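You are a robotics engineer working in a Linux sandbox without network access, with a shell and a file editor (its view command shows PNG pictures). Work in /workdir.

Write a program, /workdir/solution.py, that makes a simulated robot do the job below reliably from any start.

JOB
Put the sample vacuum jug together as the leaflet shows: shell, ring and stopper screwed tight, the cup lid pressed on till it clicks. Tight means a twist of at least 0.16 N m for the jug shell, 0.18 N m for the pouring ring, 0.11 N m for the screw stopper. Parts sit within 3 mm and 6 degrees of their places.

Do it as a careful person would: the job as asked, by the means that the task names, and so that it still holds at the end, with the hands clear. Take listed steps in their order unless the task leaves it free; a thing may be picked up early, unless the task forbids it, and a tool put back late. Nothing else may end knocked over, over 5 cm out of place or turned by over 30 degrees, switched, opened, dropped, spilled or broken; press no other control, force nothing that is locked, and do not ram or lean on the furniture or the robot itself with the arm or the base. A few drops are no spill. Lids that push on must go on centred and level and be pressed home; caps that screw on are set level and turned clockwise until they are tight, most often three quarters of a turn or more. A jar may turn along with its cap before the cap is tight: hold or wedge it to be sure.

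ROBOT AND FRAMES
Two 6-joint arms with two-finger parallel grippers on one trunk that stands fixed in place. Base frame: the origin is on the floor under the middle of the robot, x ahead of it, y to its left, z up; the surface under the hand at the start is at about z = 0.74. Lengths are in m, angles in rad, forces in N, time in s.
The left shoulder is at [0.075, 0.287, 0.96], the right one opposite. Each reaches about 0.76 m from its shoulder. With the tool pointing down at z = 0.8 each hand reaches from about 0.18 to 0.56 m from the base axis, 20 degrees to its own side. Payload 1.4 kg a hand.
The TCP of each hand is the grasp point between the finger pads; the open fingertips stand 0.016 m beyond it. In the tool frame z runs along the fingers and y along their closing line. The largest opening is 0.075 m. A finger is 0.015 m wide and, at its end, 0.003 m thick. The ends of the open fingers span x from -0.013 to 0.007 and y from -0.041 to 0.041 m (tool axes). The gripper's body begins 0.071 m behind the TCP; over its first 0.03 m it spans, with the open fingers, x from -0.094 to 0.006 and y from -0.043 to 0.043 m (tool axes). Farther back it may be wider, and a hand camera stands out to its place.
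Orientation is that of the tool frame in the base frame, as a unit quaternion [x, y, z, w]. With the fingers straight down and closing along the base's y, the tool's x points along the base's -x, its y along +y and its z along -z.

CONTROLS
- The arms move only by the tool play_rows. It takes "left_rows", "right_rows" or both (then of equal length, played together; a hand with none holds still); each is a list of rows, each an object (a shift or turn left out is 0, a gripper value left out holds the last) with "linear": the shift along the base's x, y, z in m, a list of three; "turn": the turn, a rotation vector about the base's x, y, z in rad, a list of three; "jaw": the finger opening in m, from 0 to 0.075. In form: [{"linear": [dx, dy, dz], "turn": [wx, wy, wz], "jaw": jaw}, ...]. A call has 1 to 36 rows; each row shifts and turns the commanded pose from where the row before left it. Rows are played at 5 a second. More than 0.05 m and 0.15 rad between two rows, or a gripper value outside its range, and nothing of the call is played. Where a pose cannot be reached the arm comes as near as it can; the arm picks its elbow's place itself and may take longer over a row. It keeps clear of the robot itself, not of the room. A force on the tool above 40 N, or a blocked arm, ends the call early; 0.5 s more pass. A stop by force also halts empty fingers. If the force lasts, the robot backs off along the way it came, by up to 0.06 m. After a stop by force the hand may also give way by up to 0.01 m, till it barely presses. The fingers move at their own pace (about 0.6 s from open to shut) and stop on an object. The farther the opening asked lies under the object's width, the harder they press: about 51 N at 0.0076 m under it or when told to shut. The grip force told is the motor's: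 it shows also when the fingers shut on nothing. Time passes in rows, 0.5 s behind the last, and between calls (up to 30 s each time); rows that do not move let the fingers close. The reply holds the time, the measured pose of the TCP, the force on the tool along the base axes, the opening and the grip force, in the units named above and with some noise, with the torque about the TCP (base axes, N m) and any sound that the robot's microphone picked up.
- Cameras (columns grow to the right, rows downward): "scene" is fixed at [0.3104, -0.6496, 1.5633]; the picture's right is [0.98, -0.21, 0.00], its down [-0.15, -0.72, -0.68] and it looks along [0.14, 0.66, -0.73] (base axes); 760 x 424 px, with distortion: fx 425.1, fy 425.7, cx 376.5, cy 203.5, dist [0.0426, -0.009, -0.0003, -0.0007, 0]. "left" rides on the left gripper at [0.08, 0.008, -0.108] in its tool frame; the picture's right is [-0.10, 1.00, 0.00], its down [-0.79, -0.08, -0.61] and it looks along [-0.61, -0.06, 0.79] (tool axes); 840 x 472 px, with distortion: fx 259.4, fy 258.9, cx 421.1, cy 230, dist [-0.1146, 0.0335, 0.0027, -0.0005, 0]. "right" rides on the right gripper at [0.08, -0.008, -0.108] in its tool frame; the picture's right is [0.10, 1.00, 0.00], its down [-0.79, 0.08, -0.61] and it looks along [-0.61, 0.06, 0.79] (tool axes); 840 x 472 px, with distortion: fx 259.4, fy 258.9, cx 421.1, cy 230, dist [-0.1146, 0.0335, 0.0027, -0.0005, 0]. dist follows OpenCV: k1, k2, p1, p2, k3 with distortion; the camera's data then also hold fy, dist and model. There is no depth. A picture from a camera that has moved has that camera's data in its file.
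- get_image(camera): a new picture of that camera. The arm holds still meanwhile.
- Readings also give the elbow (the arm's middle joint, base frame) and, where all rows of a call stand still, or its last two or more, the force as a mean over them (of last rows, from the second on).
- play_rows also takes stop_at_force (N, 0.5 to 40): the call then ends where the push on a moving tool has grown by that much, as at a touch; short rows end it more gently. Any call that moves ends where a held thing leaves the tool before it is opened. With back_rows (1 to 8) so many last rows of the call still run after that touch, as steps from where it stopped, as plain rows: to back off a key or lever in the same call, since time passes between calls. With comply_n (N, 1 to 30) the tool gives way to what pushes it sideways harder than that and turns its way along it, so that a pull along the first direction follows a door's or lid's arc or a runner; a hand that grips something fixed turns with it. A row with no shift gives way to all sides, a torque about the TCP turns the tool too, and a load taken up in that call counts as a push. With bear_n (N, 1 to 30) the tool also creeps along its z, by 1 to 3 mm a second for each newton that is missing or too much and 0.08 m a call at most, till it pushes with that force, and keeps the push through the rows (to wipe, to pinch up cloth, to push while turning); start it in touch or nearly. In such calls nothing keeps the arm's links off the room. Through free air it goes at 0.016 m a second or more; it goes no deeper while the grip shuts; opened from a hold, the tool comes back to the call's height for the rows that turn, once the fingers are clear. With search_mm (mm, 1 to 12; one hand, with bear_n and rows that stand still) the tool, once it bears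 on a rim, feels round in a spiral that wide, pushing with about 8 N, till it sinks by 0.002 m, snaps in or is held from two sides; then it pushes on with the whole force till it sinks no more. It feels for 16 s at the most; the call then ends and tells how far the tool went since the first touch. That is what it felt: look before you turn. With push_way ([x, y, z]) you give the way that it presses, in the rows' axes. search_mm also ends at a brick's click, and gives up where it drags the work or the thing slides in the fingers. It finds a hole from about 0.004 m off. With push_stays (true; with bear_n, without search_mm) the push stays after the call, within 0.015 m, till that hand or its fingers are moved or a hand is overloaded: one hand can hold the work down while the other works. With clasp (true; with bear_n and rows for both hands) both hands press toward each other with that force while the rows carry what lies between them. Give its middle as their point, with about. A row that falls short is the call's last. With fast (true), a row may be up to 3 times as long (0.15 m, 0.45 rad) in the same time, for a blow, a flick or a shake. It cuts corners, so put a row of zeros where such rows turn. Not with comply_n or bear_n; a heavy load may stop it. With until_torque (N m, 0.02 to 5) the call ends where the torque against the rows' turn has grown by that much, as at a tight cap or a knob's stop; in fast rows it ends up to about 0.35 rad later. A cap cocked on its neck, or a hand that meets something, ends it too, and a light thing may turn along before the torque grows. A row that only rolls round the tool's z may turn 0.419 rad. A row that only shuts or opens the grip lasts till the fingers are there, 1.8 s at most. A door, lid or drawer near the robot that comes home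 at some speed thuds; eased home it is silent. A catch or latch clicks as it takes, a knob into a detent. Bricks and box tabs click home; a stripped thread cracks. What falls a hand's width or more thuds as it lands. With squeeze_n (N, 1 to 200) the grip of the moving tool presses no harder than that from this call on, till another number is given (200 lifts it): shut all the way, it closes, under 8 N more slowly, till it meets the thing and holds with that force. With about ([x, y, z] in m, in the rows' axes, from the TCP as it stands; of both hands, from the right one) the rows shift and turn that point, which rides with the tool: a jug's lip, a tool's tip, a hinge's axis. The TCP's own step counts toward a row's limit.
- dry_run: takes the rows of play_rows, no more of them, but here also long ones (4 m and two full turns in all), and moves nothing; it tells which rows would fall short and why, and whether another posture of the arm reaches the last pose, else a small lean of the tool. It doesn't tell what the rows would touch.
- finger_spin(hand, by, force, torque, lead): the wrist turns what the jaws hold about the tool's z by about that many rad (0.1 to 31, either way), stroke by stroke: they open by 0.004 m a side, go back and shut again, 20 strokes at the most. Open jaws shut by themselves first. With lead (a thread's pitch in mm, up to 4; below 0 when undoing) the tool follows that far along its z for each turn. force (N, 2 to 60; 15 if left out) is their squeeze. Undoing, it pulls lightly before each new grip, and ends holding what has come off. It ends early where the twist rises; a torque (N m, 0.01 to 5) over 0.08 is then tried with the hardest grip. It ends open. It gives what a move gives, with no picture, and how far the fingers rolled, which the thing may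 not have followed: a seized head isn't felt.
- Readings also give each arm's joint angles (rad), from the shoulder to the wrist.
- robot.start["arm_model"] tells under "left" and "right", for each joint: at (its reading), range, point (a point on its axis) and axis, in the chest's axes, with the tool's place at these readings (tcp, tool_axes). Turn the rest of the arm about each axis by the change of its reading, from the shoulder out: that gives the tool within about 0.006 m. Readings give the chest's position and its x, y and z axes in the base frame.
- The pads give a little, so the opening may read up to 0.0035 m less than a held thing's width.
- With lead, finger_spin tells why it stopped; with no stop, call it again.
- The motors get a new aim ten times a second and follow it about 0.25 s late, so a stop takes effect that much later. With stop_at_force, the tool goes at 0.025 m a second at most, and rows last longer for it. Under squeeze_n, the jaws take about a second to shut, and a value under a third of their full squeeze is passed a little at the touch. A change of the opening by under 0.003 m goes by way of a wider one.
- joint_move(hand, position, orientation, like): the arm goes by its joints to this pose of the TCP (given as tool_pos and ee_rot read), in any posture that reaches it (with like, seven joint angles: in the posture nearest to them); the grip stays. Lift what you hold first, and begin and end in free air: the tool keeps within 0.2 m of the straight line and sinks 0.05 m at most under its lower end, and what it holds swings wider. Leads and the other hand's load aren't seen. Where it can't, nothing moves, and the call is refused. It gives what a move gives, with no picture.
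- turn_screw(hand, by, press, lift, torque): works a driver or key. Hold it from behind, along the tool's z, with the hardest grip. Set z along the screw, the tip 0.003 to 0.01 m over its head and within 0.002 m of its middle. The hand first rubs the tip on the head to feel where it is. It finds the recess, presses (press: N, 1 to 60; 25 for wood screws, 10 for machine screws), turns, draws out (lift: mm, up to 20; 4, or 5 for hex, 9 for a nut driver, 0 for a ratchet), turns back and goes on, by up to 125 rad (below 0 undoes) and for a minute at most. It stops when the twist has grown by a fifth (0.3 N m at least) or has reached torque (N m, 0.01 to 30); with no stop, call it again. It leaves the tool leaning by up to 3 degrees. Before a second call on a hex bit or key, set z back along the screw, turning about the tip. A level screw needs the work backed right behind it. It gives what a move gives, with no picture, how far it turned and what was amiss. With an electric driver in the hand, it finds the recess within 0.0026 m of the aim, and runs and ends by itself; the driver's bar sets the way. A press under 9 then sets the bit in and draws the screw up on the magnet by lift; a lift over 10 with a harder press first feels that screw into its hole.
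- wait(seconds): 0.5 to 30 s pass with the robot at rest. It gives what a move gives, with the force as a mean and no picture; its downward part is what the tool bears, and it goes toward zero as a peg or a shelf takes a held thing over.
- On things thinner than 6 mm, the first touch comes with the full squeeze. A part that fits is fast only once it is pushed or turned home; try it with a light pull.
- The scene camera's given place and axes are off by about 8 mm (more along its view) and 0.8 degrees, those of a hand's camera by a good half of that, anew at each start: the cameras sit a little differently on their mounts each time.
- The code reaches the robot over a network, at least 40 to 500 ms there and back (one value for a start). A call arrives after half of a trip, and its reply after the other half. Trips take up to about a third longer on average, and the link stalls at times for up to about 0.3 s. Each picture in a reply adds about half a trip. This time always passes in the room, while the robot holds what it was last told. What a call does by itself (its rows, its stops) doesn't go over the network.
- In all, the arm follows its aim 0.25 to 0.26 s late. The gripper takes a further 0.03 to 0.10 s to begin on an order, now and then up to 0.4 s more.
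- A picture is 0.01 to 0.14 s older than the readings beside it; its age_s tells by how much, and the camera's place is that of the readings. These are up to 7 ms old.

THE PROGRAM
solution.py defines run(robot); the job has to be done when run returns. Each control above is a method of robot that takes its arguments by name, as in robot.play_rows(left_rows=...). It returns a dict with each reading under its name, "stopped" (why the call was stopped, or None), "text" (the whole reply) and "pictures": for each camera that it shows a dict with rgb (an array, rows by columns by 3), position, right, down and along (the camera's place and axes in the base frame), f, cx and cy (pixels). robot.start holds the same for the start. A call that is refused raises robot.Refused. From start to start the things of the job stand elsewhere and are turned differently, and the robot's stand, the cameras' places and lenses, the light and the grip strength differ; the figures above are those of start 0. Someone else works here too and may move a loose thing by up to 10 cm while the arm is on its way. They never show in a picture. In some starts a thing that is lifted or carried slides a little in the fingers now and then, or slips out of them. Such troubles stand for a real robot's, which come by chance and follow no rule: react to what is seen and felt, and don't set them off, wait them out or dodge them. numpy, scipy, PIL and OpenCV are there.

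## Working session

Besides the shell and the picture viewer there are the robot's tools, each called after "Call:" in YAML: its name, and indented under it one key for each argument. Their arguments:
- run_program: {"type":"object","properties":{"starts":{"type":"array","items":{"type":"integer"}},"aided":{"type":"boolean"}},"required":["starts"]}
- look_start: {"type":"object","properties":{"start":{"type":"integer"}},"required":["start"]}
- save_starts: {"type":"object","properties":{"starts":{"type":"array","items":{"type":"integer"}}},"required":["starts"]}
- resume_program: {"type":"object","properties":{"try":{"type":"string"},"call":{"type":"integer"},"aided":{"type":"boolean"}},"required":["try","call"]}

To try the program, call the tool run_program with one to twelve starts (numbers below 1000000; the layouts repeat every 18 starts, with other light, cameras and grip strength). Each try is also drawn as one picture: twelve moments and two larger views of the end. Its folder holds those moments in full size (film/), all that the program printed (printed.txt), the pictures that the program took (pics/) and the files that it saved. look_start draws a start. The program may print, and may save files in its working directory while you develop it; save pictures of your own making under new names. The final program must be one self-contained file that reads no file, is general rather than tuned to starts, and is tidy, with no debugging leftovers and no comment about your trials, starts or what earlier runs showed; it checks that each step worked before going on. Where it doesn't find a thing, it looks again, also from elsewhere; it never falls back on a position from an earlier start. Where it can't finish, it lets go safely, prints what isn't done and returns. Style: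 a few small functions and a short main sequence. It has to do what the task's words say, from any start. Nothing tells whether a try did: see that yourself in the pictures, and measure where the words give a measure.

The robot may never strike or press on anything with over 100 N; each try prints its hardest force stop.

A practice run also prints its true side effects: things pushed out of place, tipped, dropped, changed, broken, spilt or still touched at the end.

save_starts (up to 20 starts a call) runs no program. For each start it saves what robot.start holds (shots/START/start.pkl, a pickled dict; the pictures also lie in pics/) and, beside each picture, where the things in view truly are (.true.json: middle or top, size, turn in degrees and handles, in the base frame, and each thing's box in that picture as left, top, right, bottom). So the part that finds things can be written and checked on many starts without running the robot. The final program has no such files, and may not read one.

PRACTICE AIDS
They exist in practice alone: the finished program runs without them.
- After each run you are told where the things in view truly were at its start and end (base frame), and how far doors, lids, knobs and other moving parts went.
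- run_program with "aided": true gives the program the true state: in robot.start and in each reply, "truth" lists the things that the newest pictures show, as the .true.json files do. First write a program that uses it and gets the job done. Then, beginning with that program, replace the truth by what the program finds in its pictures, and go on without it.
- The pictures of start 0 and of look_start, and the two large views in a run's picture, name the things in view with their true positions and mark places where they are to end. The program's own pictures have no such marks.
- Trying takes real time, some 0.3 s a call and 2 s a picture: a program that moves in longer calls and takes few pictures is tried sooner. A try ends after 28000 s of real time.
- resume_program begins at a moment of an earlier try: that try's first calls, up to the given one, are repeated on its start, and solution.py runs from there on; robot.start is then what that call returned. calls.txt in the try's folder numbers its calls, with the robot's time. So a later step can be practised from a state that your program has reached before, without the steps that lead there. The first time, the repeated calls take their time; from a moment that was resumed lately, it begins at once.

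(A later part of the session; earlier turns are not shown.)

View /workdir/v.png

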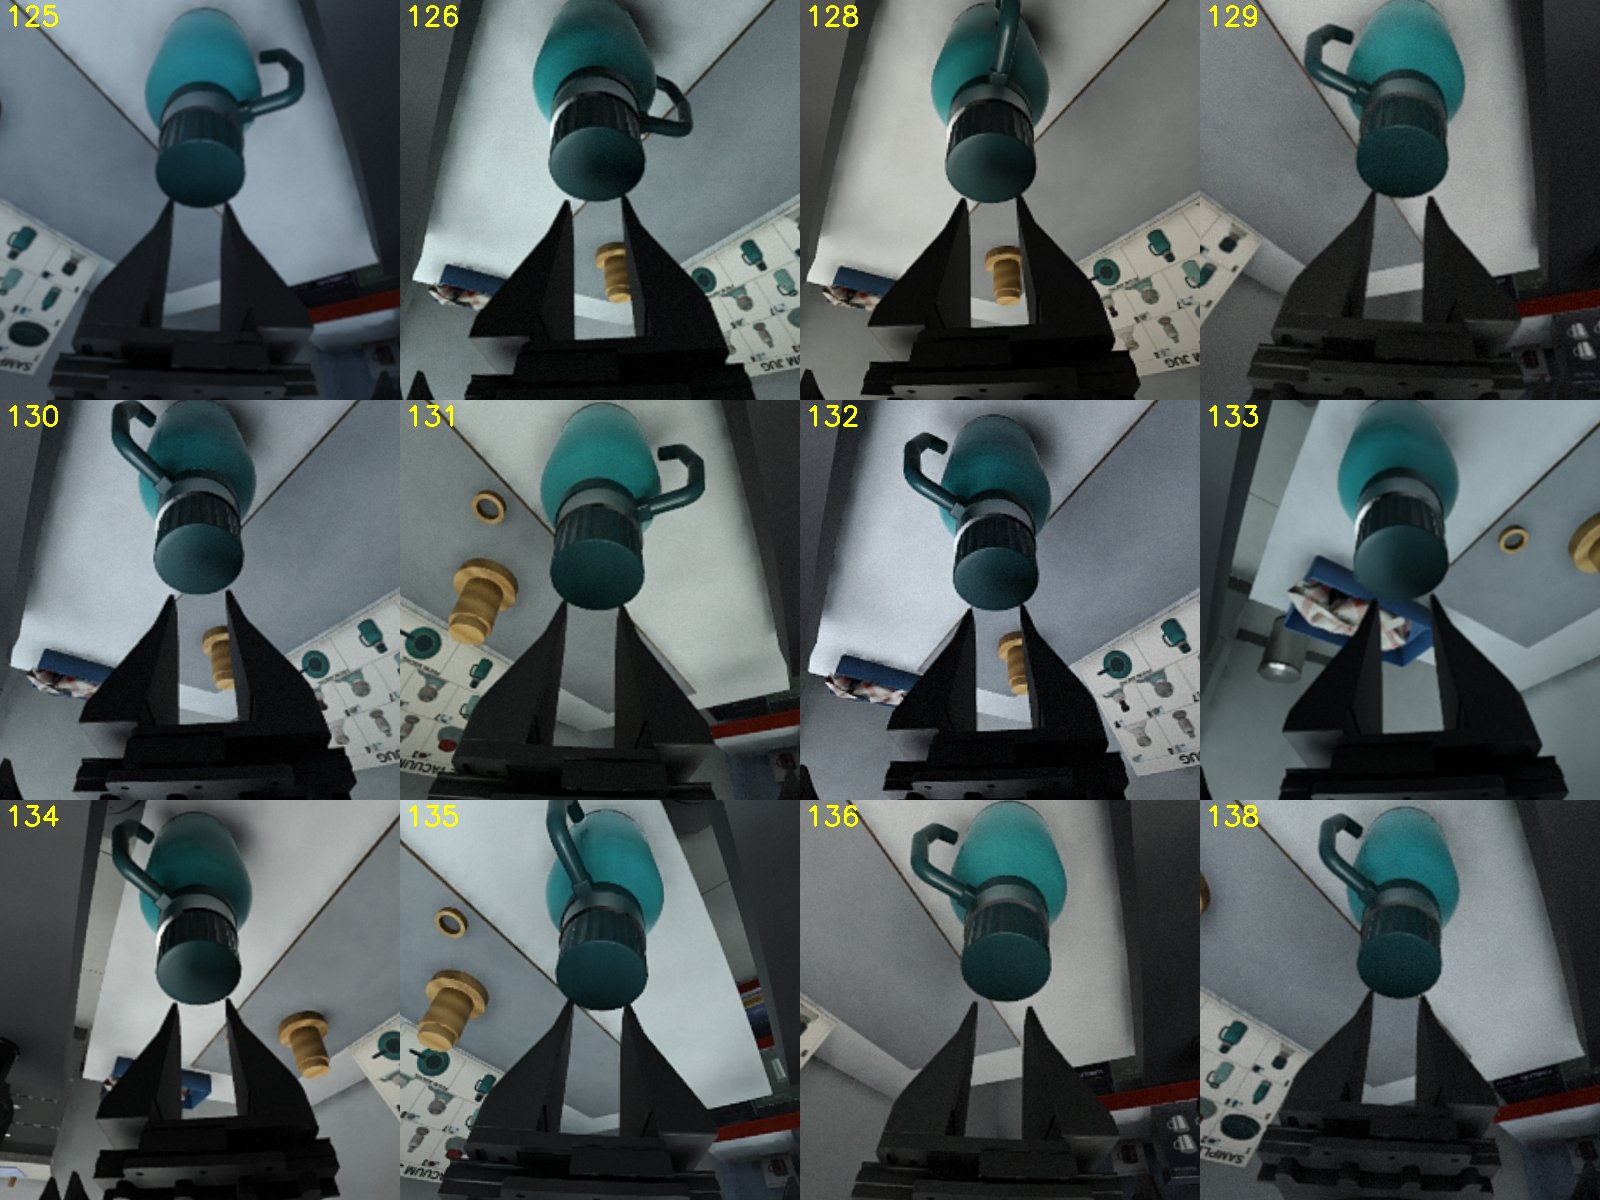

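```bash
cd /workdir && for r in 125 132; do grep -n "wait" runs/024_start$r/calls.txt; done; ls runs/024_start132/pics | grep png | tr '\n' ' ' | cut -c1-900; echo;  ls runs/024_start125/pics | grep png | tr '\n' ' ' | cut -c1-900; grep -n get_image runs/024_start132/calls.txt | sed -n 14,32p | tr '\n' ';'; echo; grep -n get_image runs/024_start125/calls.txt | sed -n 14,40p | tr '\n' ';'
```

```text
157:157 233.9 s wait
153:153 309.1 s wait
684:684 1362.2 s wait
000_left.png 000_right.png 000_scene.png 005_left.png 008_left.png 010_left.png 013_left.png 015_left.png 018_left.png 021_left.png 025_right.png 027_right.png 030_right.png 032_right.png 035_right.png 037_right.png 040_right.png 044_right.png 063_right.png 065_right.png 077_right.png 081_right.png 095_right.png 098_right.png 1007_left.png 103_right.png 131_right.png 136_left.png 155_left.png 158_left.png 179_left.png 189_left.png 191_left.png 194_left.png 196_left.png 198_left.png 200_left.png 203_left.png 206_right.png 208_right.png 210_right.png 212_right.png 215_right.png 217_right.png 219_right.png 223_left.png 236_left.png 240_right.png 242_right.png 244_left.png 253_right.png 255_right.png 257_left.png 286_left.png 289_right.png 300_right.png 303_right.png 308_right.png 337_right.png 340_left.png 349_left.png 352_right.png 354_right.png 356_left.png 365_right.png 367_right.png 369

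000_left.png 000_right.png 000_scene.png 005_left.png 007_left.png 009_left.png 012_left.png 014_left.png 017_left.png 019_left.png 023_right.png 025_right.png 028_right.png 030_right.png 033_right.png 035_right.png 038_right.png 042_left.png 050_left.png 052_left.png 065_left.png 070_left.png 078_left.png 080_left.png 084_left.png 107_left.png 111_left.png 119_left.png 123_right.png 125_right.png 128_left.png 139_right.png 141_right.png 143_left.png 171_left.png 175_left.png 190_left.png 193_left.png 195_left.png 197_left.png 199_left.png 201_left.png 204_left.png 207_right.png 209_right.png 211_right.png 213_right.png 216_right.png 218_right.png 220_right.png 224_left.png 231_left.png 233_left.png 237_left.png 254_right.png 257_right.png 259_left.png 297_left.png 301_left.png 309_left.png 313_right.png 315_right.png 317_left.png 325_right.png 328_right.png 330_left.png 350_left.png 354
31:31 64.4 s get_image;34:34 103.6 s get_image;50:50 124.2 s get_image;52:52 128.6 s get_image;62:62 142.1 s get_image;65:65 153.0 s get_image;77:77 169.4 s get_image;79:79 173.0 s get_image;84:84 179.0 s get_image;109:109 211.2 s get_image;112:112 250.6 s get_image;130:130 273.7 s get_image;132:132 280.4 s get_image;152:152 306.9 s get_image;161:161 323.4 s get_image;163:163 326.7 s get_image;165:165 330.0 s get_image;167:167 334.1 s get_image;169:169 339.2 s get_image;
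31:31 47.0 s get_image;34:34 85.0 s get_image;41:41 91.3 s get_image;43:43 94.5 s get_image;54:54 104.5 s get_image;57:57 116.4 s get_image;64:64 123.2 s get_image;66:66 125.8 s get_image;70:70 128.9 s get_image;90:90 145.2 s get_image;93:93 154.1 s get_image;101:101 161.6 s get_image;104:104 170.7 s get_image;106:106 172.9 s get_image;108:108 176.5 s get_image;118:118 189.1 s get_image;120:120 191.5 s get_image;122:122 196.9 s get_image;148:148 218.2 s get_image;151:151 227.5 s get_image;165:165 245.0 s get_image;167:167 247.3 s get_image;169:169 249.6 s get_image;171:171 252.7 s get_image;173:173 256.7 s get_image;175:175 259.8 s get_image;177:177 262.9 s get_image;
```

```bash
cd /workdir && cmp solution.py tidy_v1.py && echo same && wc solution.py && python3 -m py_compile solution.py && ls && grep -n -i -E "open\(|truth|debug|imwrite|\.save\(|pickle|trial|start [0-9]" solution.py | head
```

```text
same
 1851 12199 94820 solution.py
__pycache__
ba0.py
ba1.py
ba2.py
ba3.py
ba4.py
build.sh
dv.py
e1.py
e10.py
e11.py
e12.py
e13.py
e14.py
e2.py
e3.py
e30.py
e31.py
e32.py
e33.py
e34.py
e35.py
e4.py
e5.py
e6.py
e7.py
e8.py
e9.py
ed.py
ef.py
em.py
em2.py
full.py
handle_004_start0.npy
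handle_004_start11.npy
kfit.py
kin.py
kreg.py
lay.py
lg.sh
lib0.py
lint.py
mont.py
o1.txt
o2.txt
off.py
pics
runs
shots
show1.py
show2.py
shp.py
smoke.py
solution.py
src
src_ctx10
src_ctx6
src_ctx7
src_ctx8
src_ctx9
src_v1
start0
t1.py
t10.py
t11.py
t12.py
t13.py
t14.py
t15.py
t16.py
t17.py
t18.py
t19.py
t2.py
t20.py
t21.py
t22.py
t23.py
t24.py
t25.py
t26.py
t27.py
t28.py
t29.py
t3.py
t30.py
t31.py
t32.py
t33.py
t34.py
t35.py
t36.py
t37.py
t4.py
t40.py
t41.py
t42.py
t43.py
t44.py
t45.py
t46.py
t47.py
t48.py
t5.py
t50.py
t51.py
t52.py
t53.py
t54.py
t55.py
t56.py
t57.py
t58.py
t6.py
t60.py
t61.py
t62.py
t63.py
t64.py
t65.py
t66.py
t67.py
t68.py
t69.py
t7.py
t70.py
t71.py
t72.py
t73.py
t74.py
t75.py
t76.py
t77.py
t78.py
t79.py
t8.py
t80.py
t81.py
t82.py
t83.py
t84.py
t85.py
t86.py
t87.py
t88.py
t89.py
t9.py
t90.py
tidy.sh
tidy_v1.py
tri.py
v
v.png
```

Call:
run_program:
  starts: [137,139,140,141,142,145,7311,20458,31337,48802,65019,90210]
  aided: false

```text
start 137: the program ran to its end; ended at 1243 s after 799 calls; force stops 0; side effects: none; picture: runs/025_start137/film.png
truly, at the start (base frame, m): rubber cushion middle [0.387, 0.434, 0.746], turned 7.0 degrees; silvered glass liner middle [0.589, 0.466, 0.829], turned -69.0 degrees; neck seal middle [0.485, 0.085, 0.755], turned -127.0 degrees; jug handle middle [0.387, 0.187, 0.792], turned 142.0 degrees; jug shell middle [0.566, 0.613, 0.833], turned -26.0 degrees; pouring ring middle [0.635, 0.169, 0.764], turned 73.0 degrees; screw stopper middle [0.321, 0.207, 0.763], turned 84.0 degrees; cup lid middle [0.537, -0.143, 0.766], turned 92.0 degrees; tea towel middle [0.373, -0.247, 0.78], its own corners [[0.345, -0.214, 0.745], [0.468, -0.292, 0.745], [0.437, -0.208, 0.745], [0.272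, -0.221, 0.745]], 17% lying open; blue towel tub middle [0.39, -0.265, 0.767], turned -90.0 degrees; jug base middle [0.555, 0.27, 0.76], turned -90.0 degrees
truly, at the end (base frame, m): jug handle middle [0.304, -0.026, 0.851], turned -48.0 degrees; jug shell middle [0.285, -0.005, 0.834], turned -11.0 degrees; pouring ring middle [0.285, -0.005, 0.917], turned 35.0 degrees; screw stopper middle [0.285, -0.005, 0.925], turned 46.0 degrees; cup lid middle [0.285, -0.005, 0.939], turned 63.0 degrees; tea towel middle [0.373, -0.247, 0.78], its own corners [[0.345, -0.214, 0.745], [0.468, -0.292, 0.745], [0.437, -0.208, 0.745], [0.272, -0.221, 0.745]], 17% lying open; blue towel tub middle [0.39, -0.265, 0.767], turned -90.0 degrees
The jug is put together.

start 139: the program ran to its end; ended at 1334 s after 885 calls; force stops 0; side effects: none; picture: runs/025_start139/film.png
truly, at the start (base frame, m): rubber cushion middle [0.547, 0.216, 0.755], turned 34.0 degrees; silvered glass liner middle [0.567, 0.085, 0.829], turned 121.0 degrees; neck seal middle [0.326, -0.103, 0.746], turned 101.0 degrees; jug handle middle [0.663, -0.211, 0.763], turned -126.0 degrees; jug shell middle [0.414, 0.343, 0.831], turned 57.0 degrees; pouring ring middle [0.581, -0.428, 0.764], turned 78.0 degrees; screw stopper middle [0.465, -0.381, 0.772], turned 163.0 degrees; cup lid middle [0.279, -0.184, 0.757], turned -93.0 degrees; jug base middle [0.505, -0.08, 0.76], turned -90.0 degrees; grey work board middle [0.555, -0.08, 0.8], turned -90.0 degrees
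truly, at the end (base frame, m): silvered glass liner middle [0.267, -0.019, 0.832], turned -46.0 degrees; jug handle middle [0.238, -0.021, 0.851], turned -176.0 degrees; jug shell middle [0.265, -0.019, 0.834], turned 56.0 degrees; pouring ring middle [0.265, -0.019, 0.917], turned 65.0 degrees; screw stopper middle [0.265, -0.019, 0.925], turned -157.0 degrees; cup lid middle [0.265, -0.019, 0.939], turned -79.0 degrees; tea towel middle [0.323, -0.597, 0.78], its own corners [[0.295, -0.564, 0.745], [0.418, -0.642, 0.745], [0.387, -0.558, 0.745], [0.222, -0.571, 0.745]], 17% lying open; blue towel tub middle [0.34, -0.615, 0.767], turned -90.0 degrees
Trouble: the handle is not where it was.
The jug is put together.

start 140: the program ran to its end; ended at 1263 s after 858 calls; force stops 0; side effects: none; picture: runs/025_start140/film.png
truly, at the start (base frame, m): rubber cushion middle [0.455, 0.077, 0.755], turned 8.0 degrees; silvered glass liner middle [0.551, 0.123, 0.829], turned 180.0 degrees; neck seal middle [0.34, -0.036, 0.746], turned 37.0 degrees; jug handle middle [0.435, -0.355, 0.763], turned 59.0 degrees; jug shell middle [0.531, 0.336, 0.833], turned 124.0 degrees; pouring ring middle [0.642, -0.222, 0.764], turned -69.0 degrees; screw stopper middle [0.579, -0.373, 0.772], turned 83.0 degrees; cup lid middle [0.239, -0.264, 0.757], turned -109.0 degrees; tea towel middle [0.323, -0.547, 0.78], its own corners [[0.295, -0.514, 0.745], [0.418, -0.592, 0.745], [0.387, -0.508, 0.745], [0.222, -0.521, 0.745]], 17% lying open; blue towel tub middle [0.34, -0.565, 0.767], turned -90.0 degrees; jug base middle [0.505, -0.03, 0.76], turned -90.0 degrees; grey work board middle [0.555, -0.03, 0.8], turned -90.0 degrees
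truly, at the end (base frame, m): jug handle middle [0.245, 0.077, 0.851], turned 115.0 degrees; jug shell middle [0.257, 0.051, 0.834], turned 147.0 degrees; pouring ring middle [0.257, 0.051, 0.917], turned -112.0 degrees; cup lid middle [0.257, 0.051, 0.939], turned 160.0 degrees; tea towel middle [0.323, -0.547, 0.78], its own corners [[0.295, -0.514, 0.745], [0.418, -0.592, 0.745], [0.387, -0.508, 0.745], [0.222, -0.521, 0.745]], 17% lying open; blue towel tub middle [0.34, -0.565, 0.767], turned -90.0 degrees
Trouble: the handle does not sit on the jug.
The jug is put together.

start 141: the program ran to its end; ended at 1118 s after 836 calls; force stops 0; side effects: none; picture: runs/025_start141/film.png
truly, at the start (base frame, m): rubber cushion middle [0.298, -0.021, 0.746], turned -8.0 degrees; silvered glass liner middle [0.585, 0.041, 0.829], turned -131.0 degrees; neck seal middle [0.465, 0.03, 0.755], turned 38.0 degrees; jug handle middle [0.526, -0.421, 0.763], turned 24.0 degrees; jug shell middle [0.543, 0.259, 0.833], turned -160.0 degrees; pouring ring middle [0.33, -0.37, 0.755], turned -35.0 degrees; screw stopper middle [0.29, -0.126, 0.763], turned 54.0 degrees; cup lid middle [0.382, -0.46, 0.763], turned -91.0 degrees; tea towel middle [0.323, -0.597, 0.78], its own corners [[0.295, -0.564, 0.745], [0.418, -0.642, 0.745], [0.387, -0.558, 0.745], [0.222, -0.571, 0.745]], 17% lying open; blue towel tub middle [0.34, -0.615, 0.767], turned -90.0 degrees; jug base middle [0.505, -0.08, 0.76], turned -90.0 degrees
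truly, at the end (base frame, m): jug handle middle [0.257, 0.082, 0.851], turned -141.0 degrees; jug shell middle [0.278, 0.1, 0.834], turned -174.0 degrees; pouring ring middle [0.278, 0.1, 0.917], turned -24.0 degrees; cup lid middle [0.278, 0.1, 0.939], turned -32.0 degrees; tea towel middle [0.323, -0.597, 0.78], its own corners [[0.295, -0.564, 0.745], [0.418, -0.642, 0.745], [0.387, -0.558, 0.745], [0.222, -0.571, 0.745]], 17% lying open; blue towel tub middle [0.34, -0.615, 0.767], turned -90.0 degrees
Trouble: the handle is not where it was.
The jug is put together.

start 142: the program ran to its end; ended at 1860 s after 1073 calls; force stops 1, the hardest at 40 N; side effects: none; picture: runs/025_start142/film.png
truly, at the start (base frame, m): rubber cushion middle [0.318, 0.355, 0.746], turned -119.0 degrees; silvered glass liner middle [0.242, 0.248, 0.779], turned -91.0 degrees; neck seal middle [0.509, -0.19, 0.755], turned 81.0 degrees; jug handle middle [0.58, -0.028, 0.763], turned -155.0 degrees; jug shell middle [0.555, 0.414, 0.833], turned -152.0 degrees; pouring ring middle [0.411, -0.104, 0.764], turned -146.0 degrees; screw stopper middle [0.429, -0.201, 0.772], turned -94.0 degrees; cup lid middle [0.635, 0.072, 0.766], turned 129.0 degrees; tea towel middle [0.323, -0.297, 0.78], its own corners [[0.295, -0.264, 0.745], [0.418, -0.342, 0.745], [0.387, -0.258, 0.745], [0.222, -0.271, 0.745]], 17% lying open; blue towel tub middle [0.34, -0.315, 0.767], turned -90.0 degrees; jug base middle [0.505, 0.22, 0.76], turned -90.0 degrees; grey work board middle [0.555, 0.22, 0.8], turned -90.0 degrees
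truly, at the end (base frame, m): jug handle middle [0.262, -0.033, 0.851], turned -103.0 degrees; jug shell middle [0.268, -0.006, 0.834], turned -164.0 degrees; pouring ring middle [0.268, -0.006, 0.917], turned 94.0 degrees; cup lid middle [0.267, -0.006, 0.939], turned 144.0 degrees; tea towel middle [0.323, -0.297, 0.78], its own corners [[0.295, -0.264, 0.745], [0.418, -0.342, 0.745], [0.387, -0.258, 0.745], [0.222, -0.271, 0.745]], 17% lying open; blue towel tub middle [0.34, -0.315, 0.767], turned -90.0 degrees
Trouble: the seal is not where it was.
Trouble: the right arm was stopped: stopped in row 8 (right hand): the held thing left the tool; the commanded pose is now the measured one.
Trouble: the right arm was stopped: stopped in row 9 (right hand): the held thing left the tool; the commanded pose is now the measured one.
Trouble: the left arm was stopped: stopped in row 1 (left hand): the force on the tool passed its limit at 40 N (the readings are from after the stop); the commanded pose is now the measured one.
The jug is put together.

start 145: the program ran to its end; ended at 1238 s after 837 calls; force stops 0; side effects: none; picture: runs/025_start145/film.png
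truly, at the start (base frame, m): rubber cushion middle [0.338, 0.317, 0.746], turned 167.0 degrees; silvered glass liner middle [0.635, 0.185, 0.829], turned 109.0 degrees; neck seal middle [0.367, 0.044, 0.746], turned 88.0 degrees; jug handle middle [0.729, 0.047, 0.765], turned -110.0 degrees; jug shell middle [0.545, 0.43, 0.833], turned 42.0 degrees; pouring ring middle [0.356, -0.125, 0.755], turned -143.0 degrees; screw stopper middle [0.384, -0.22, 0.763], turned 167.0 degrees; cup lid middle [0.401, -0.305, 0.757], turned -13.0 degrees; jug base middle [0.555, 0.02, 0.76], turned -90.0 degrees; grey work board middle [0.605, 0.02, 0.8], turned -90.0 degrees
truly, at the end (base frame, m): silvered glass liner middle [0.261, -0.029, 0.832], turned -58.0 degrees; jug handle middle [0.241, -0.01, 0.851], turned 134.0 degrees; jug shell middle [0.26, -0.029, 0.834], turned 40.0 degrees; pouring ring middle [0.26, -0.029, 0.917], turned 163.0 degrees; screw stopper middle [0.26, -0.029, 0.925], turned 179.0 degrees; cup lid middle [0.26, -0.029, 0.939], turned 32.0 degrees; tea towel middle [0.373, -0.497, 0.78], its own corners [[0.345, -0.464, 0.745], [0.468, -0.542, 0.745], [0.437, -0.458, 0.745], [0.272, -0.471, 0.745]], 17% lying open; blue towel tub middle [0.39, -0.515, 0.767], turned -90.0 degrees
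Trouble: the handle has not stayed where it was put.
The jug is put together.

start 7311: the program ran to its end; ended at 1402 s after 867 calls; force stops 0; side effects: none; picture: runs/025_start7311/film.png
truly, at the start (base frame, m): rubber cushion middle [0.371, 0.208, 0.751], turned 79.0 degrees; silvered glass liner middle [0.537, 0.324, 0.829], turned 47.0 degrees; neck seal middle [0.548, 0.152, 0.755], turned 160.0 degrees; jug handle middle [0.524, -0.342, 0.763], turned -27.0 degrees; jug shell middle [0.364, 0.337, 0.83], turned -27.0 degrees; pouring ring middle [0.633, -0.065, 0.764], turned -15.0 degrees; screw stopper middle [0.217, -0.268, 0.763], turned 52.0 degrees; cup lid middle [0.303, -0.202, 0.757], turned 27.0 degrees; jug base middle [0.505, -0.03, 0.76], turned -90.0 degrees; grey work board middle [0.555, -0.03, 0.8], turned -90.0 degrees
truly, at the end (base frame, m): jug handle middle [0.291, -0.004, 0.851], turned 74.0 degrees; jug shell middle [0.284, -0.031, 0.834], turned -63.0 degrees; pouring ring middle [0.284, -0.031, 0.917], turned -65.0 degrees; screw stopper middle [0.284, -0.031, 0.925], turned -157.0 degrees; cup lid middle [0.284, -0.031, 0.939], turned 13.0 degrees; tea towel middle [0.323, -0.547, 0.78], its own corners [[0.295, -0.514, 0.745], [0.418, -0.592, 0.745], [0.387, -0.508, 0.745], [0.222, -0.521, 0.745]], 17% lying open; blue towel tub middle [0.34, -0.565, 0.767], turned -90.0 degrees
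Trouble: the handle is not where it was.
Trouble: the cup is not where it was.
The jug is put together.

start 20458: the program ran to its end; ended at 1213 s after 836 calls; force stops 0; side effects: none; picture: runs/025_start20458/film.png
truly, at the start (base frame, m): rubber cushion middle [0.257, 0.192, 0.746], turned 140.0 degrees; silvered glass liner middle [0.457, 0.23, 0.829], turned 175.0 degrees; neck seal middle [0.575, 0.053, 0.755], turned 23.0 degrees; jug handle middle [0.532, -0.416, 0.763], turned -17.0 degrees; jug shell middle [0.397, 0.376, 0.829], turned 57.0 degrees; pouring ring middle [0.374, -0.144, 0.76], turned -35.0 degrees; screw stopper middle [0.645, -0.196, 0.772], turned 159.0 degrees; cup lid middle [0.283, -0.355, 0.757], turned -178.0 degrees; jug base middle [0.505, -0.08, 0.76], turned -90.0 degrees; grey work board middle [0.555, -0.08, 0.8], turned -90.0 degrees
truly, at the end (base frame, m): silvered glass liner middle [0.258, -0.023, 0.832], turned 22.0 degrees; jug handle middle [0.278, -0.005, 0.851], turned 39.0 degrees; jug shell middle [0.257, -0.023, 0.834], turned 40.0 degrees; pouring ring middle [0.257, -0.023, 0.917], turned -88.0 degrees; screw stopper middle [0.257, -0.023, 0.925], turned -173.0 degrees; cup lid middle [0.257, -0.023, 0.939], turned -73.0 degrees; tea towel middle [0.323, -0.597, 0.78], its own corners [[0.295, -0.564, 0.745], [0.418, -0.642, 0.745], [0.387, -0.558, 0.745], [0.222, -0.571, 0.745]], 17% lying open; blue towel tub middle [0.34, -0.615, 0.767], turned -90.0 degrees
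Trouble: the handle is not where it was.
The jug is put together.

start 31337: the program ran to its end; ended at 1451 s after 933 calls; force stops 0; side effects: none; picture: runs/025_start31337/film.png
truly, at the start (base frame, m): rubber cushion middle [0.39, 0.01, 0.754], turned -135.0 degrees; silvered glass liner middle [0.401, 0.242, 0.829], turned -145.0 degrees; neck seal middle [0.441, 0.141, 0.755], turned -163.0 degrees; jug handle middle [0.616, -0.268, 0.763], turned -139.0 degrees; jug shell middle [0.521, 0.435, 0.833], turned -6.0 degrees; pouring ring middle [0.271, -0.25, 0.755], turned 163.0 degrees; screw stopper middle [0.61, -0.046, 0.772], turned -103.0 degrees; cup lid middle [0.466, -0.329, 0.766], turned -171.0 degrees; tea towel middle [0.323, -0.497, 0.78], its own corners [[0.295, -0.464, 0.745], [0.418, -0.542, 0.745], [0.387, -0.458, 0.745], [0.222, -0.471, 0.745]], 17% lying open; blue towel tub middle [0.34, -0.515, 0.767], turned -90.0 degrees; jug base middle [0.505, 0.02, 0.76], turned -90.0 degrees; grey work board middle [0.555, 0.02, 0.8], turned -90.0 degrees
truly, at the end (base frame, m): jug handle middle [0.252, 0.013, 0.851], turned 138.0 degrees; jug shell middle [0.273, -0.005, 0.834], turned -22.0 degrees; pouring ring middle [0.273, -0.005, 0.917], turned 151.0 degrees; cup lid middle [0.273, -0.005, 0.939], turned -112.0 degrees; tea towel middle [0.323, -0.497, 0.78], its own corners [[0.295, -0.464, 0.745], [0.418, -0.542, 0.745], [0.387, -0.458, 0.745], [0.222, -0.471, 0.745]], 17% lying open; blue towel tub middle [0.34, -0.515, 0.767], turned -90.0 degrees
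Trouble: the handle is not where it was.
Trouble: the ring is not where it was.
The jug is put together.

start 48802: the program ran to its end; ended at 1250 s after 858 calls; force stops 0; side effects: none; picture: runs/025_start48802/film.png
truly, at the start (base frame, m): rubber cushion middle [0.583, 0.043, 0.755], turned 131.0 degrees; silvered glass liner middle [0.627, -0.112, 0.829], turned 111.0 degrees; neck seal middle [0.48, 0.131, 0.755], turned -60.0 degrees; jug handle middle [0.674, -0.301, 0.761], turned -153.0 degrees; jug shell middle [0.364, 0.286, 0.83], turned -65.0 degrees; pouring ring middle [0.572, -0.437, 0.764], turned -34.0 degrees; screw stopper middle [0.34, -0.134, 0.763], turned 36.0 degrees; cup lid middle [0.37, -0.481, 0.762], turned -80.0 degrees; tea towel middle [0.323, -0.597, 0.78], its own corners [[0.295, -0.564, 0.745], [0.418, -0.642, 0.745], [0.387, -0.558, 0.745], [0.222, -0.571, 0.745]], 17% lying open; blue towel tub middle [0.34, -0.615, 0.767], turned -90.0 degrees; jug base middle [0.505, -0.08, 0.76], turned -90.0 degrees
truly, at the end (base frame, m): jug handle middle [0.242, 0.004, 0.851], turned 175.0 degrees; jug shell middle [0.269, 0.001, 0.834], turned -87.0 degrees; pouring ring middle [0.269, 0.001, 0.917], turned -57.0 degrees; cup lid middle [0.269, 0.001, 0.939], turned 70.0 degrees; tea towel middle [0.323, -0.597, 0.78], its own corners [[0.295, -0.564, 0.745], [0.418, -0.642, 0.745], [0.387, -0.558, 0.745], [0.222, -0.571, 0.745]], 17% lying open; blue towel tub middle [0.34, -0.615, 0.767], turned -90.0 degrees
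Trouble: the fingers have not shut on the cushion.
The jug is put together.

start 65019: the program ran to its end; ended at 1352 s after 794 calls; force stops 0; side effects: none; picture: runs/025_start65019/film.png
truly, at the start (base frame, m): rubber cushion middle [0.371, 0.208, 0.751], turned 79.0 degrees; silvered glass liner middle [0.537, 0.324, 0.829], turned 47.0 degrees; neck seal middle [0.548, 0.152, 0.755], turned 160.0 degrees; jug handle middle [0.524, -0.342, 0.763], turned -27.0 degrees; jug shell middle [0.364, 0.337, 0.83], turned -27.0 degrees; pouring ring middle [0.633, -0.065, 0.764], turned -15.0 degrees; screw stopper middle [0.217, -0.268, 0.763], turned 52.0 degrees; cup lid middle [0.303, -0.202, 0.757], turned 27.0 degrees; jug base middle [0.505, -0.03, 0.76], turned -90.0 degrees; grey work board middle [0.555, -0.03, 0.8], turned -90.0 degrees
truly, at the end (base frame, m): jug handle middle [0.258, -0.001, 0.851], turned 113.0 degrees; jug shell middle [0.269, -0.026, 0.834], turned -6.0 degrees; pouring ring middle [0.269, -0.026, 0.917], turned -59.0 degrees; screw stopper middle [0.269, -0.026, 0.925], turned -135.0 degrees; cup lid middle [0.269, -0.026, 0.939], turned 42.0 degrees; tea towel middle [0.323, -0.547, 0.78], its own corners [[0.295, -0.514, 0.745], [0.418, -0.592, 0.745], [0.387, -0.508, 0.745], [0.222, -0.521, 0.745]], 17% lying open; blue towel tub middle [0.34, -0.565, 0.767], turned -90.0 degrees
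Trouble: the handle is not where it was.
The jug is put together.

start 90210: the program ran to its end; ended at 4191 s after 1933 calls; force stops 0; side effects: vj liner broken; picture: runs/025_start90210/film.png
truly, at the start (base frame, m): rubber cushion middle [0.37, 0.209, 0.751], turned 59.0 degrees; silvered glass liner middle [0.49, 0.599, 0.779], turned 2.0 degrees; neck seal middle [0.403, -0.027, 0.755], turned -89.0 degrees; jug handle middle [0.635, -0.157, 0.771], turned 72.0 degrees; jug shell middle [0.58, 0.285, 0.833], turned -13.0 degrees; pouring ring middle [0.425, -0.253, 0.764], turned -62.0 degrees; screw stopper middle [0.455, -0.384, 0.772], turned -45.0 degrees; cup lid middle [0.565, -0.312, 0.766], turned -76.0 degrees; tea towel middle [0.323, -0.497, 0.78], its own corners [[0.295, -0.464, 0.745], [0.418, -0.542, 0.745], [0.387, -0.458, 0.745], [0.222, -0.471, 0.745]], 17% lying open; blue towel tub middle [0.34, -0.515, 0.767], turned -90.0 degrees; jug base middle [0.505, 0.02, 0.76], turned -90.0 degrees; grey work board middle [0.555, 0.02, 0.8], turned -90.0 degrees
truly, at the end (base frame, m): rubber cushion middle [0.274, -0.002, 0.75], turned 29.0 degrees; neck seal middle [0.403, -0.027, 0.755], turned -89.0 degrees; jug handle middle [0.635, -0.157, 0.771], turned 72.0 degrees; jug shell middle [0.58, 0.285, 0.833], turned -13.0 degrees; pouring ring middle [0.425, -0.253, 0.764], turned -62.0 degrees; screw stopper middle [0.455, -0.384, 0.772], turned -45.0 degrees; cup lid middle [0.565, -0.312, 0.766], turned -76.0 degrees; tea towel middle [0.323, -0.497, 0.78], its own corners [[0.295, -0.464, 0.745], [0.418, -0.542, 0.745], [0.387, -0.458, 0.745], [0.222, -0.471, 0.745]], 17% lying open; blue towel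 tub middle [0.34, -0.515, 0.767], turned -90.0 degrees
Trouble: the left arm was stopped: stopped in row 8 (left hand): the held thing left the tool; the commanded pose is now the measured one.
Trouble: the liner is not found.
Trouble: the liner is not found.
Trouble: the liner is not found.
Trouble: the liner is not found.
Trouble: the liner is not found.
Trouble: the liner is not found.
Trouble: the liner is not found.
Trouble: the liner is not found.
Trouble: the liner is out of reach.
Trouble: the liner is not found.
Trouble: the liner is not found.
Trouble: the liner is not found.
Trouble: the liner is not found.
Trouble: the liner is not found.
Trouble: the liner is not found.
Trouble: the liner is not found.
Trouble: the liner is out of reach.
Trouble: the liner is not found.
Trouble: the liner is not found.
Not done: liner, seal, shell, handle, ring, stopper, cup
```

View /workdir/runs/025_start90210/film.png

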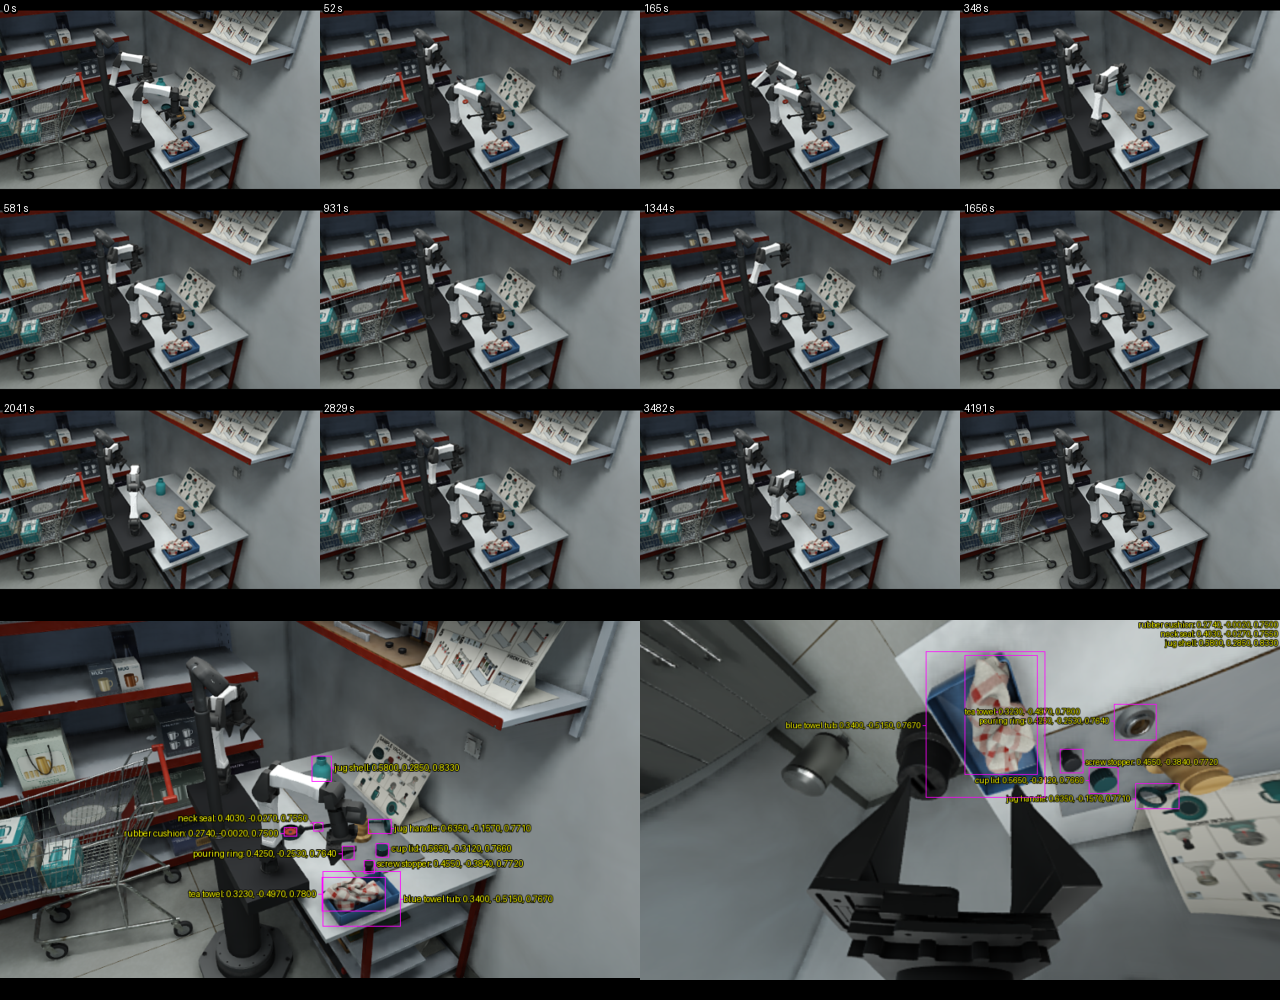

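```bash
cd /workdir && ls runs/025_start90210 && head -c 1500 runs/025_start90210/printed.txt; echo; grep -n -i "left the tool" runs/025_start90210/calls.txt | cut -c1-300; sed -n 1,5p runs/025_start90210/calls.txt | cut -c1-300; ls runs/025_start90210/pics | head -150 | tr '\n' ' '; ls src; cat tidy.sh build.sh
```

```text
calls.txt
film
film.png
pics
printed.txt
solution.py
Trouble: the left arm was stopped: stopped in row 8 (left hand): the held thing left the tool; the commanded pose is now the measured one.
Trouble: the liner is not found.
Trouble: the liner is not found.
Trouble: the liner is not found.
Trouble: the liner is not found.
Trouble: the liner is not found.
Trouble: the liner is not found.
Trouble: the liner is not found.
Trouble: the liner is not found.
Trouble: the liner is out of reach.
Trouble: the liner is not found.
Trouble: the liner is not found.
Trouble: the liner is not found.
Trouble: the liner is not found.
Trouble: the liner is not found.
Trouble: the liner is not found.
Trouble: the liner is not found.
Trouble: the liner is out of reach.
Trouble: the liner is not found.
Trouble: the liner is not found.
Not done: liner, seal, shell, handle, ring, stopper, cup

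1 3.2 s play_rows
2 5.0 s play_rows
3 7.0 s play_rows
4 7.1 s get_image
5 9.2 s play_rows
000_left.json 000_left.png 000_right.json 000_right.png 000_scene.json 000_scene.png 005_left.json 005_left.png 007_left.json 007_left.png 010_left.json 010_left.png 012_left.json 012_left.png 015_left.json 015_left.png 017_left.json 017_left.png 020_left.json 020_left.png 024_right.json 024_right.png 026_right.json 026_right.png 028_right.json 028_right.png 031_right.json 031_right.png 033_right.json 033_right.png 036_right.json 036_right.png 038_right.json 038_right.png 043_left.json 043_left.png 045_left.json 045_left.png 047_left.json 047_left.png 050_left.json 050_left.png 052_left.json 052_left.png 055_left.json 055_left.png 057_left.json 057_left.png 061_right.json 061_right.png 063_right.json 063_right.png 066_right.json 066_right.png 068_right.json 068_right.png 071_right.json 071_right.png 073_right.json 073_right.png 075_right.json 075_right.png 080_left.json 080_left.png 091_left.json 091_left.png 093_left.json 093_left.png 1001_left.json 1001_left.png 1003_left.json 1003_left.png 1005_left.json 1005_left.png 1007_left.json 1007_left.png 1009_left.json 1009_left.png 1011_left.json 1011_left.png 1014_right.json 1014_right.png 1016_right.json 1016_right.png 1018_right.json 1018_right.png 1020_right.json 1020_right.png 1023_right.json 1023_right.png 1025_right.json 1025_right.png 1027_right.json 1027_right.png 1030_left.json 1030_left.png 1032_left.json 1032_left.png 1034_left.json 1034_left.png 1036_left.json 1036_left.png 1038_left.json 1038_left.png 1040_left.json 1040_left.png 1042_left.json 1042_left.png 1045_right.json 1045_right.png 1047_right.json 1047_right.png 1049_right.json 1049_right.png 1051_right.json 1051_right.png 1053_right.json 1053_right.png 1055_right.json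 1055_right.png 1057_right.json 1057_right.png 105_left.json 105_left.png 1064_left.json 1064_left.png 1066_left.json 1066_left.png 1068_left.json 1068_left.png 1070_left.json 1070_left.png 1072_left.json 1072_left.png 1074_left.json 1074_left.png 1076_left.json 1076_left.png 1079_right.json 1079_right.png 1081_right.json 1081_right.png 1083_right.json 1083_right.png 1085_right.json 1085_right.png 1087_right.json 1087_right.png 1089_right.json 1089_right.png a_geo.py
b_things.py
c_vision.py
d_arm.py
dev.py
e_find.py
f_plan.py
g_work.py
h_main.py
old_viewpoint.txt
#!/bin/bash
# builds the final solution.py without the development lines
cd /workdir; cat src/[a-z]_*.py | grep -v '#D$' | python3 -c "import sys; print(sys.stdin.read().rstrip())" > solution.py; python3 -m py_compile solution.py
#!/bin/bash
# usage: build.sh main.py
cd /workdir; cat src/[a-z]_*.py src/dev.py $1 > solution.py; python3 -m py_compile solution.py
```

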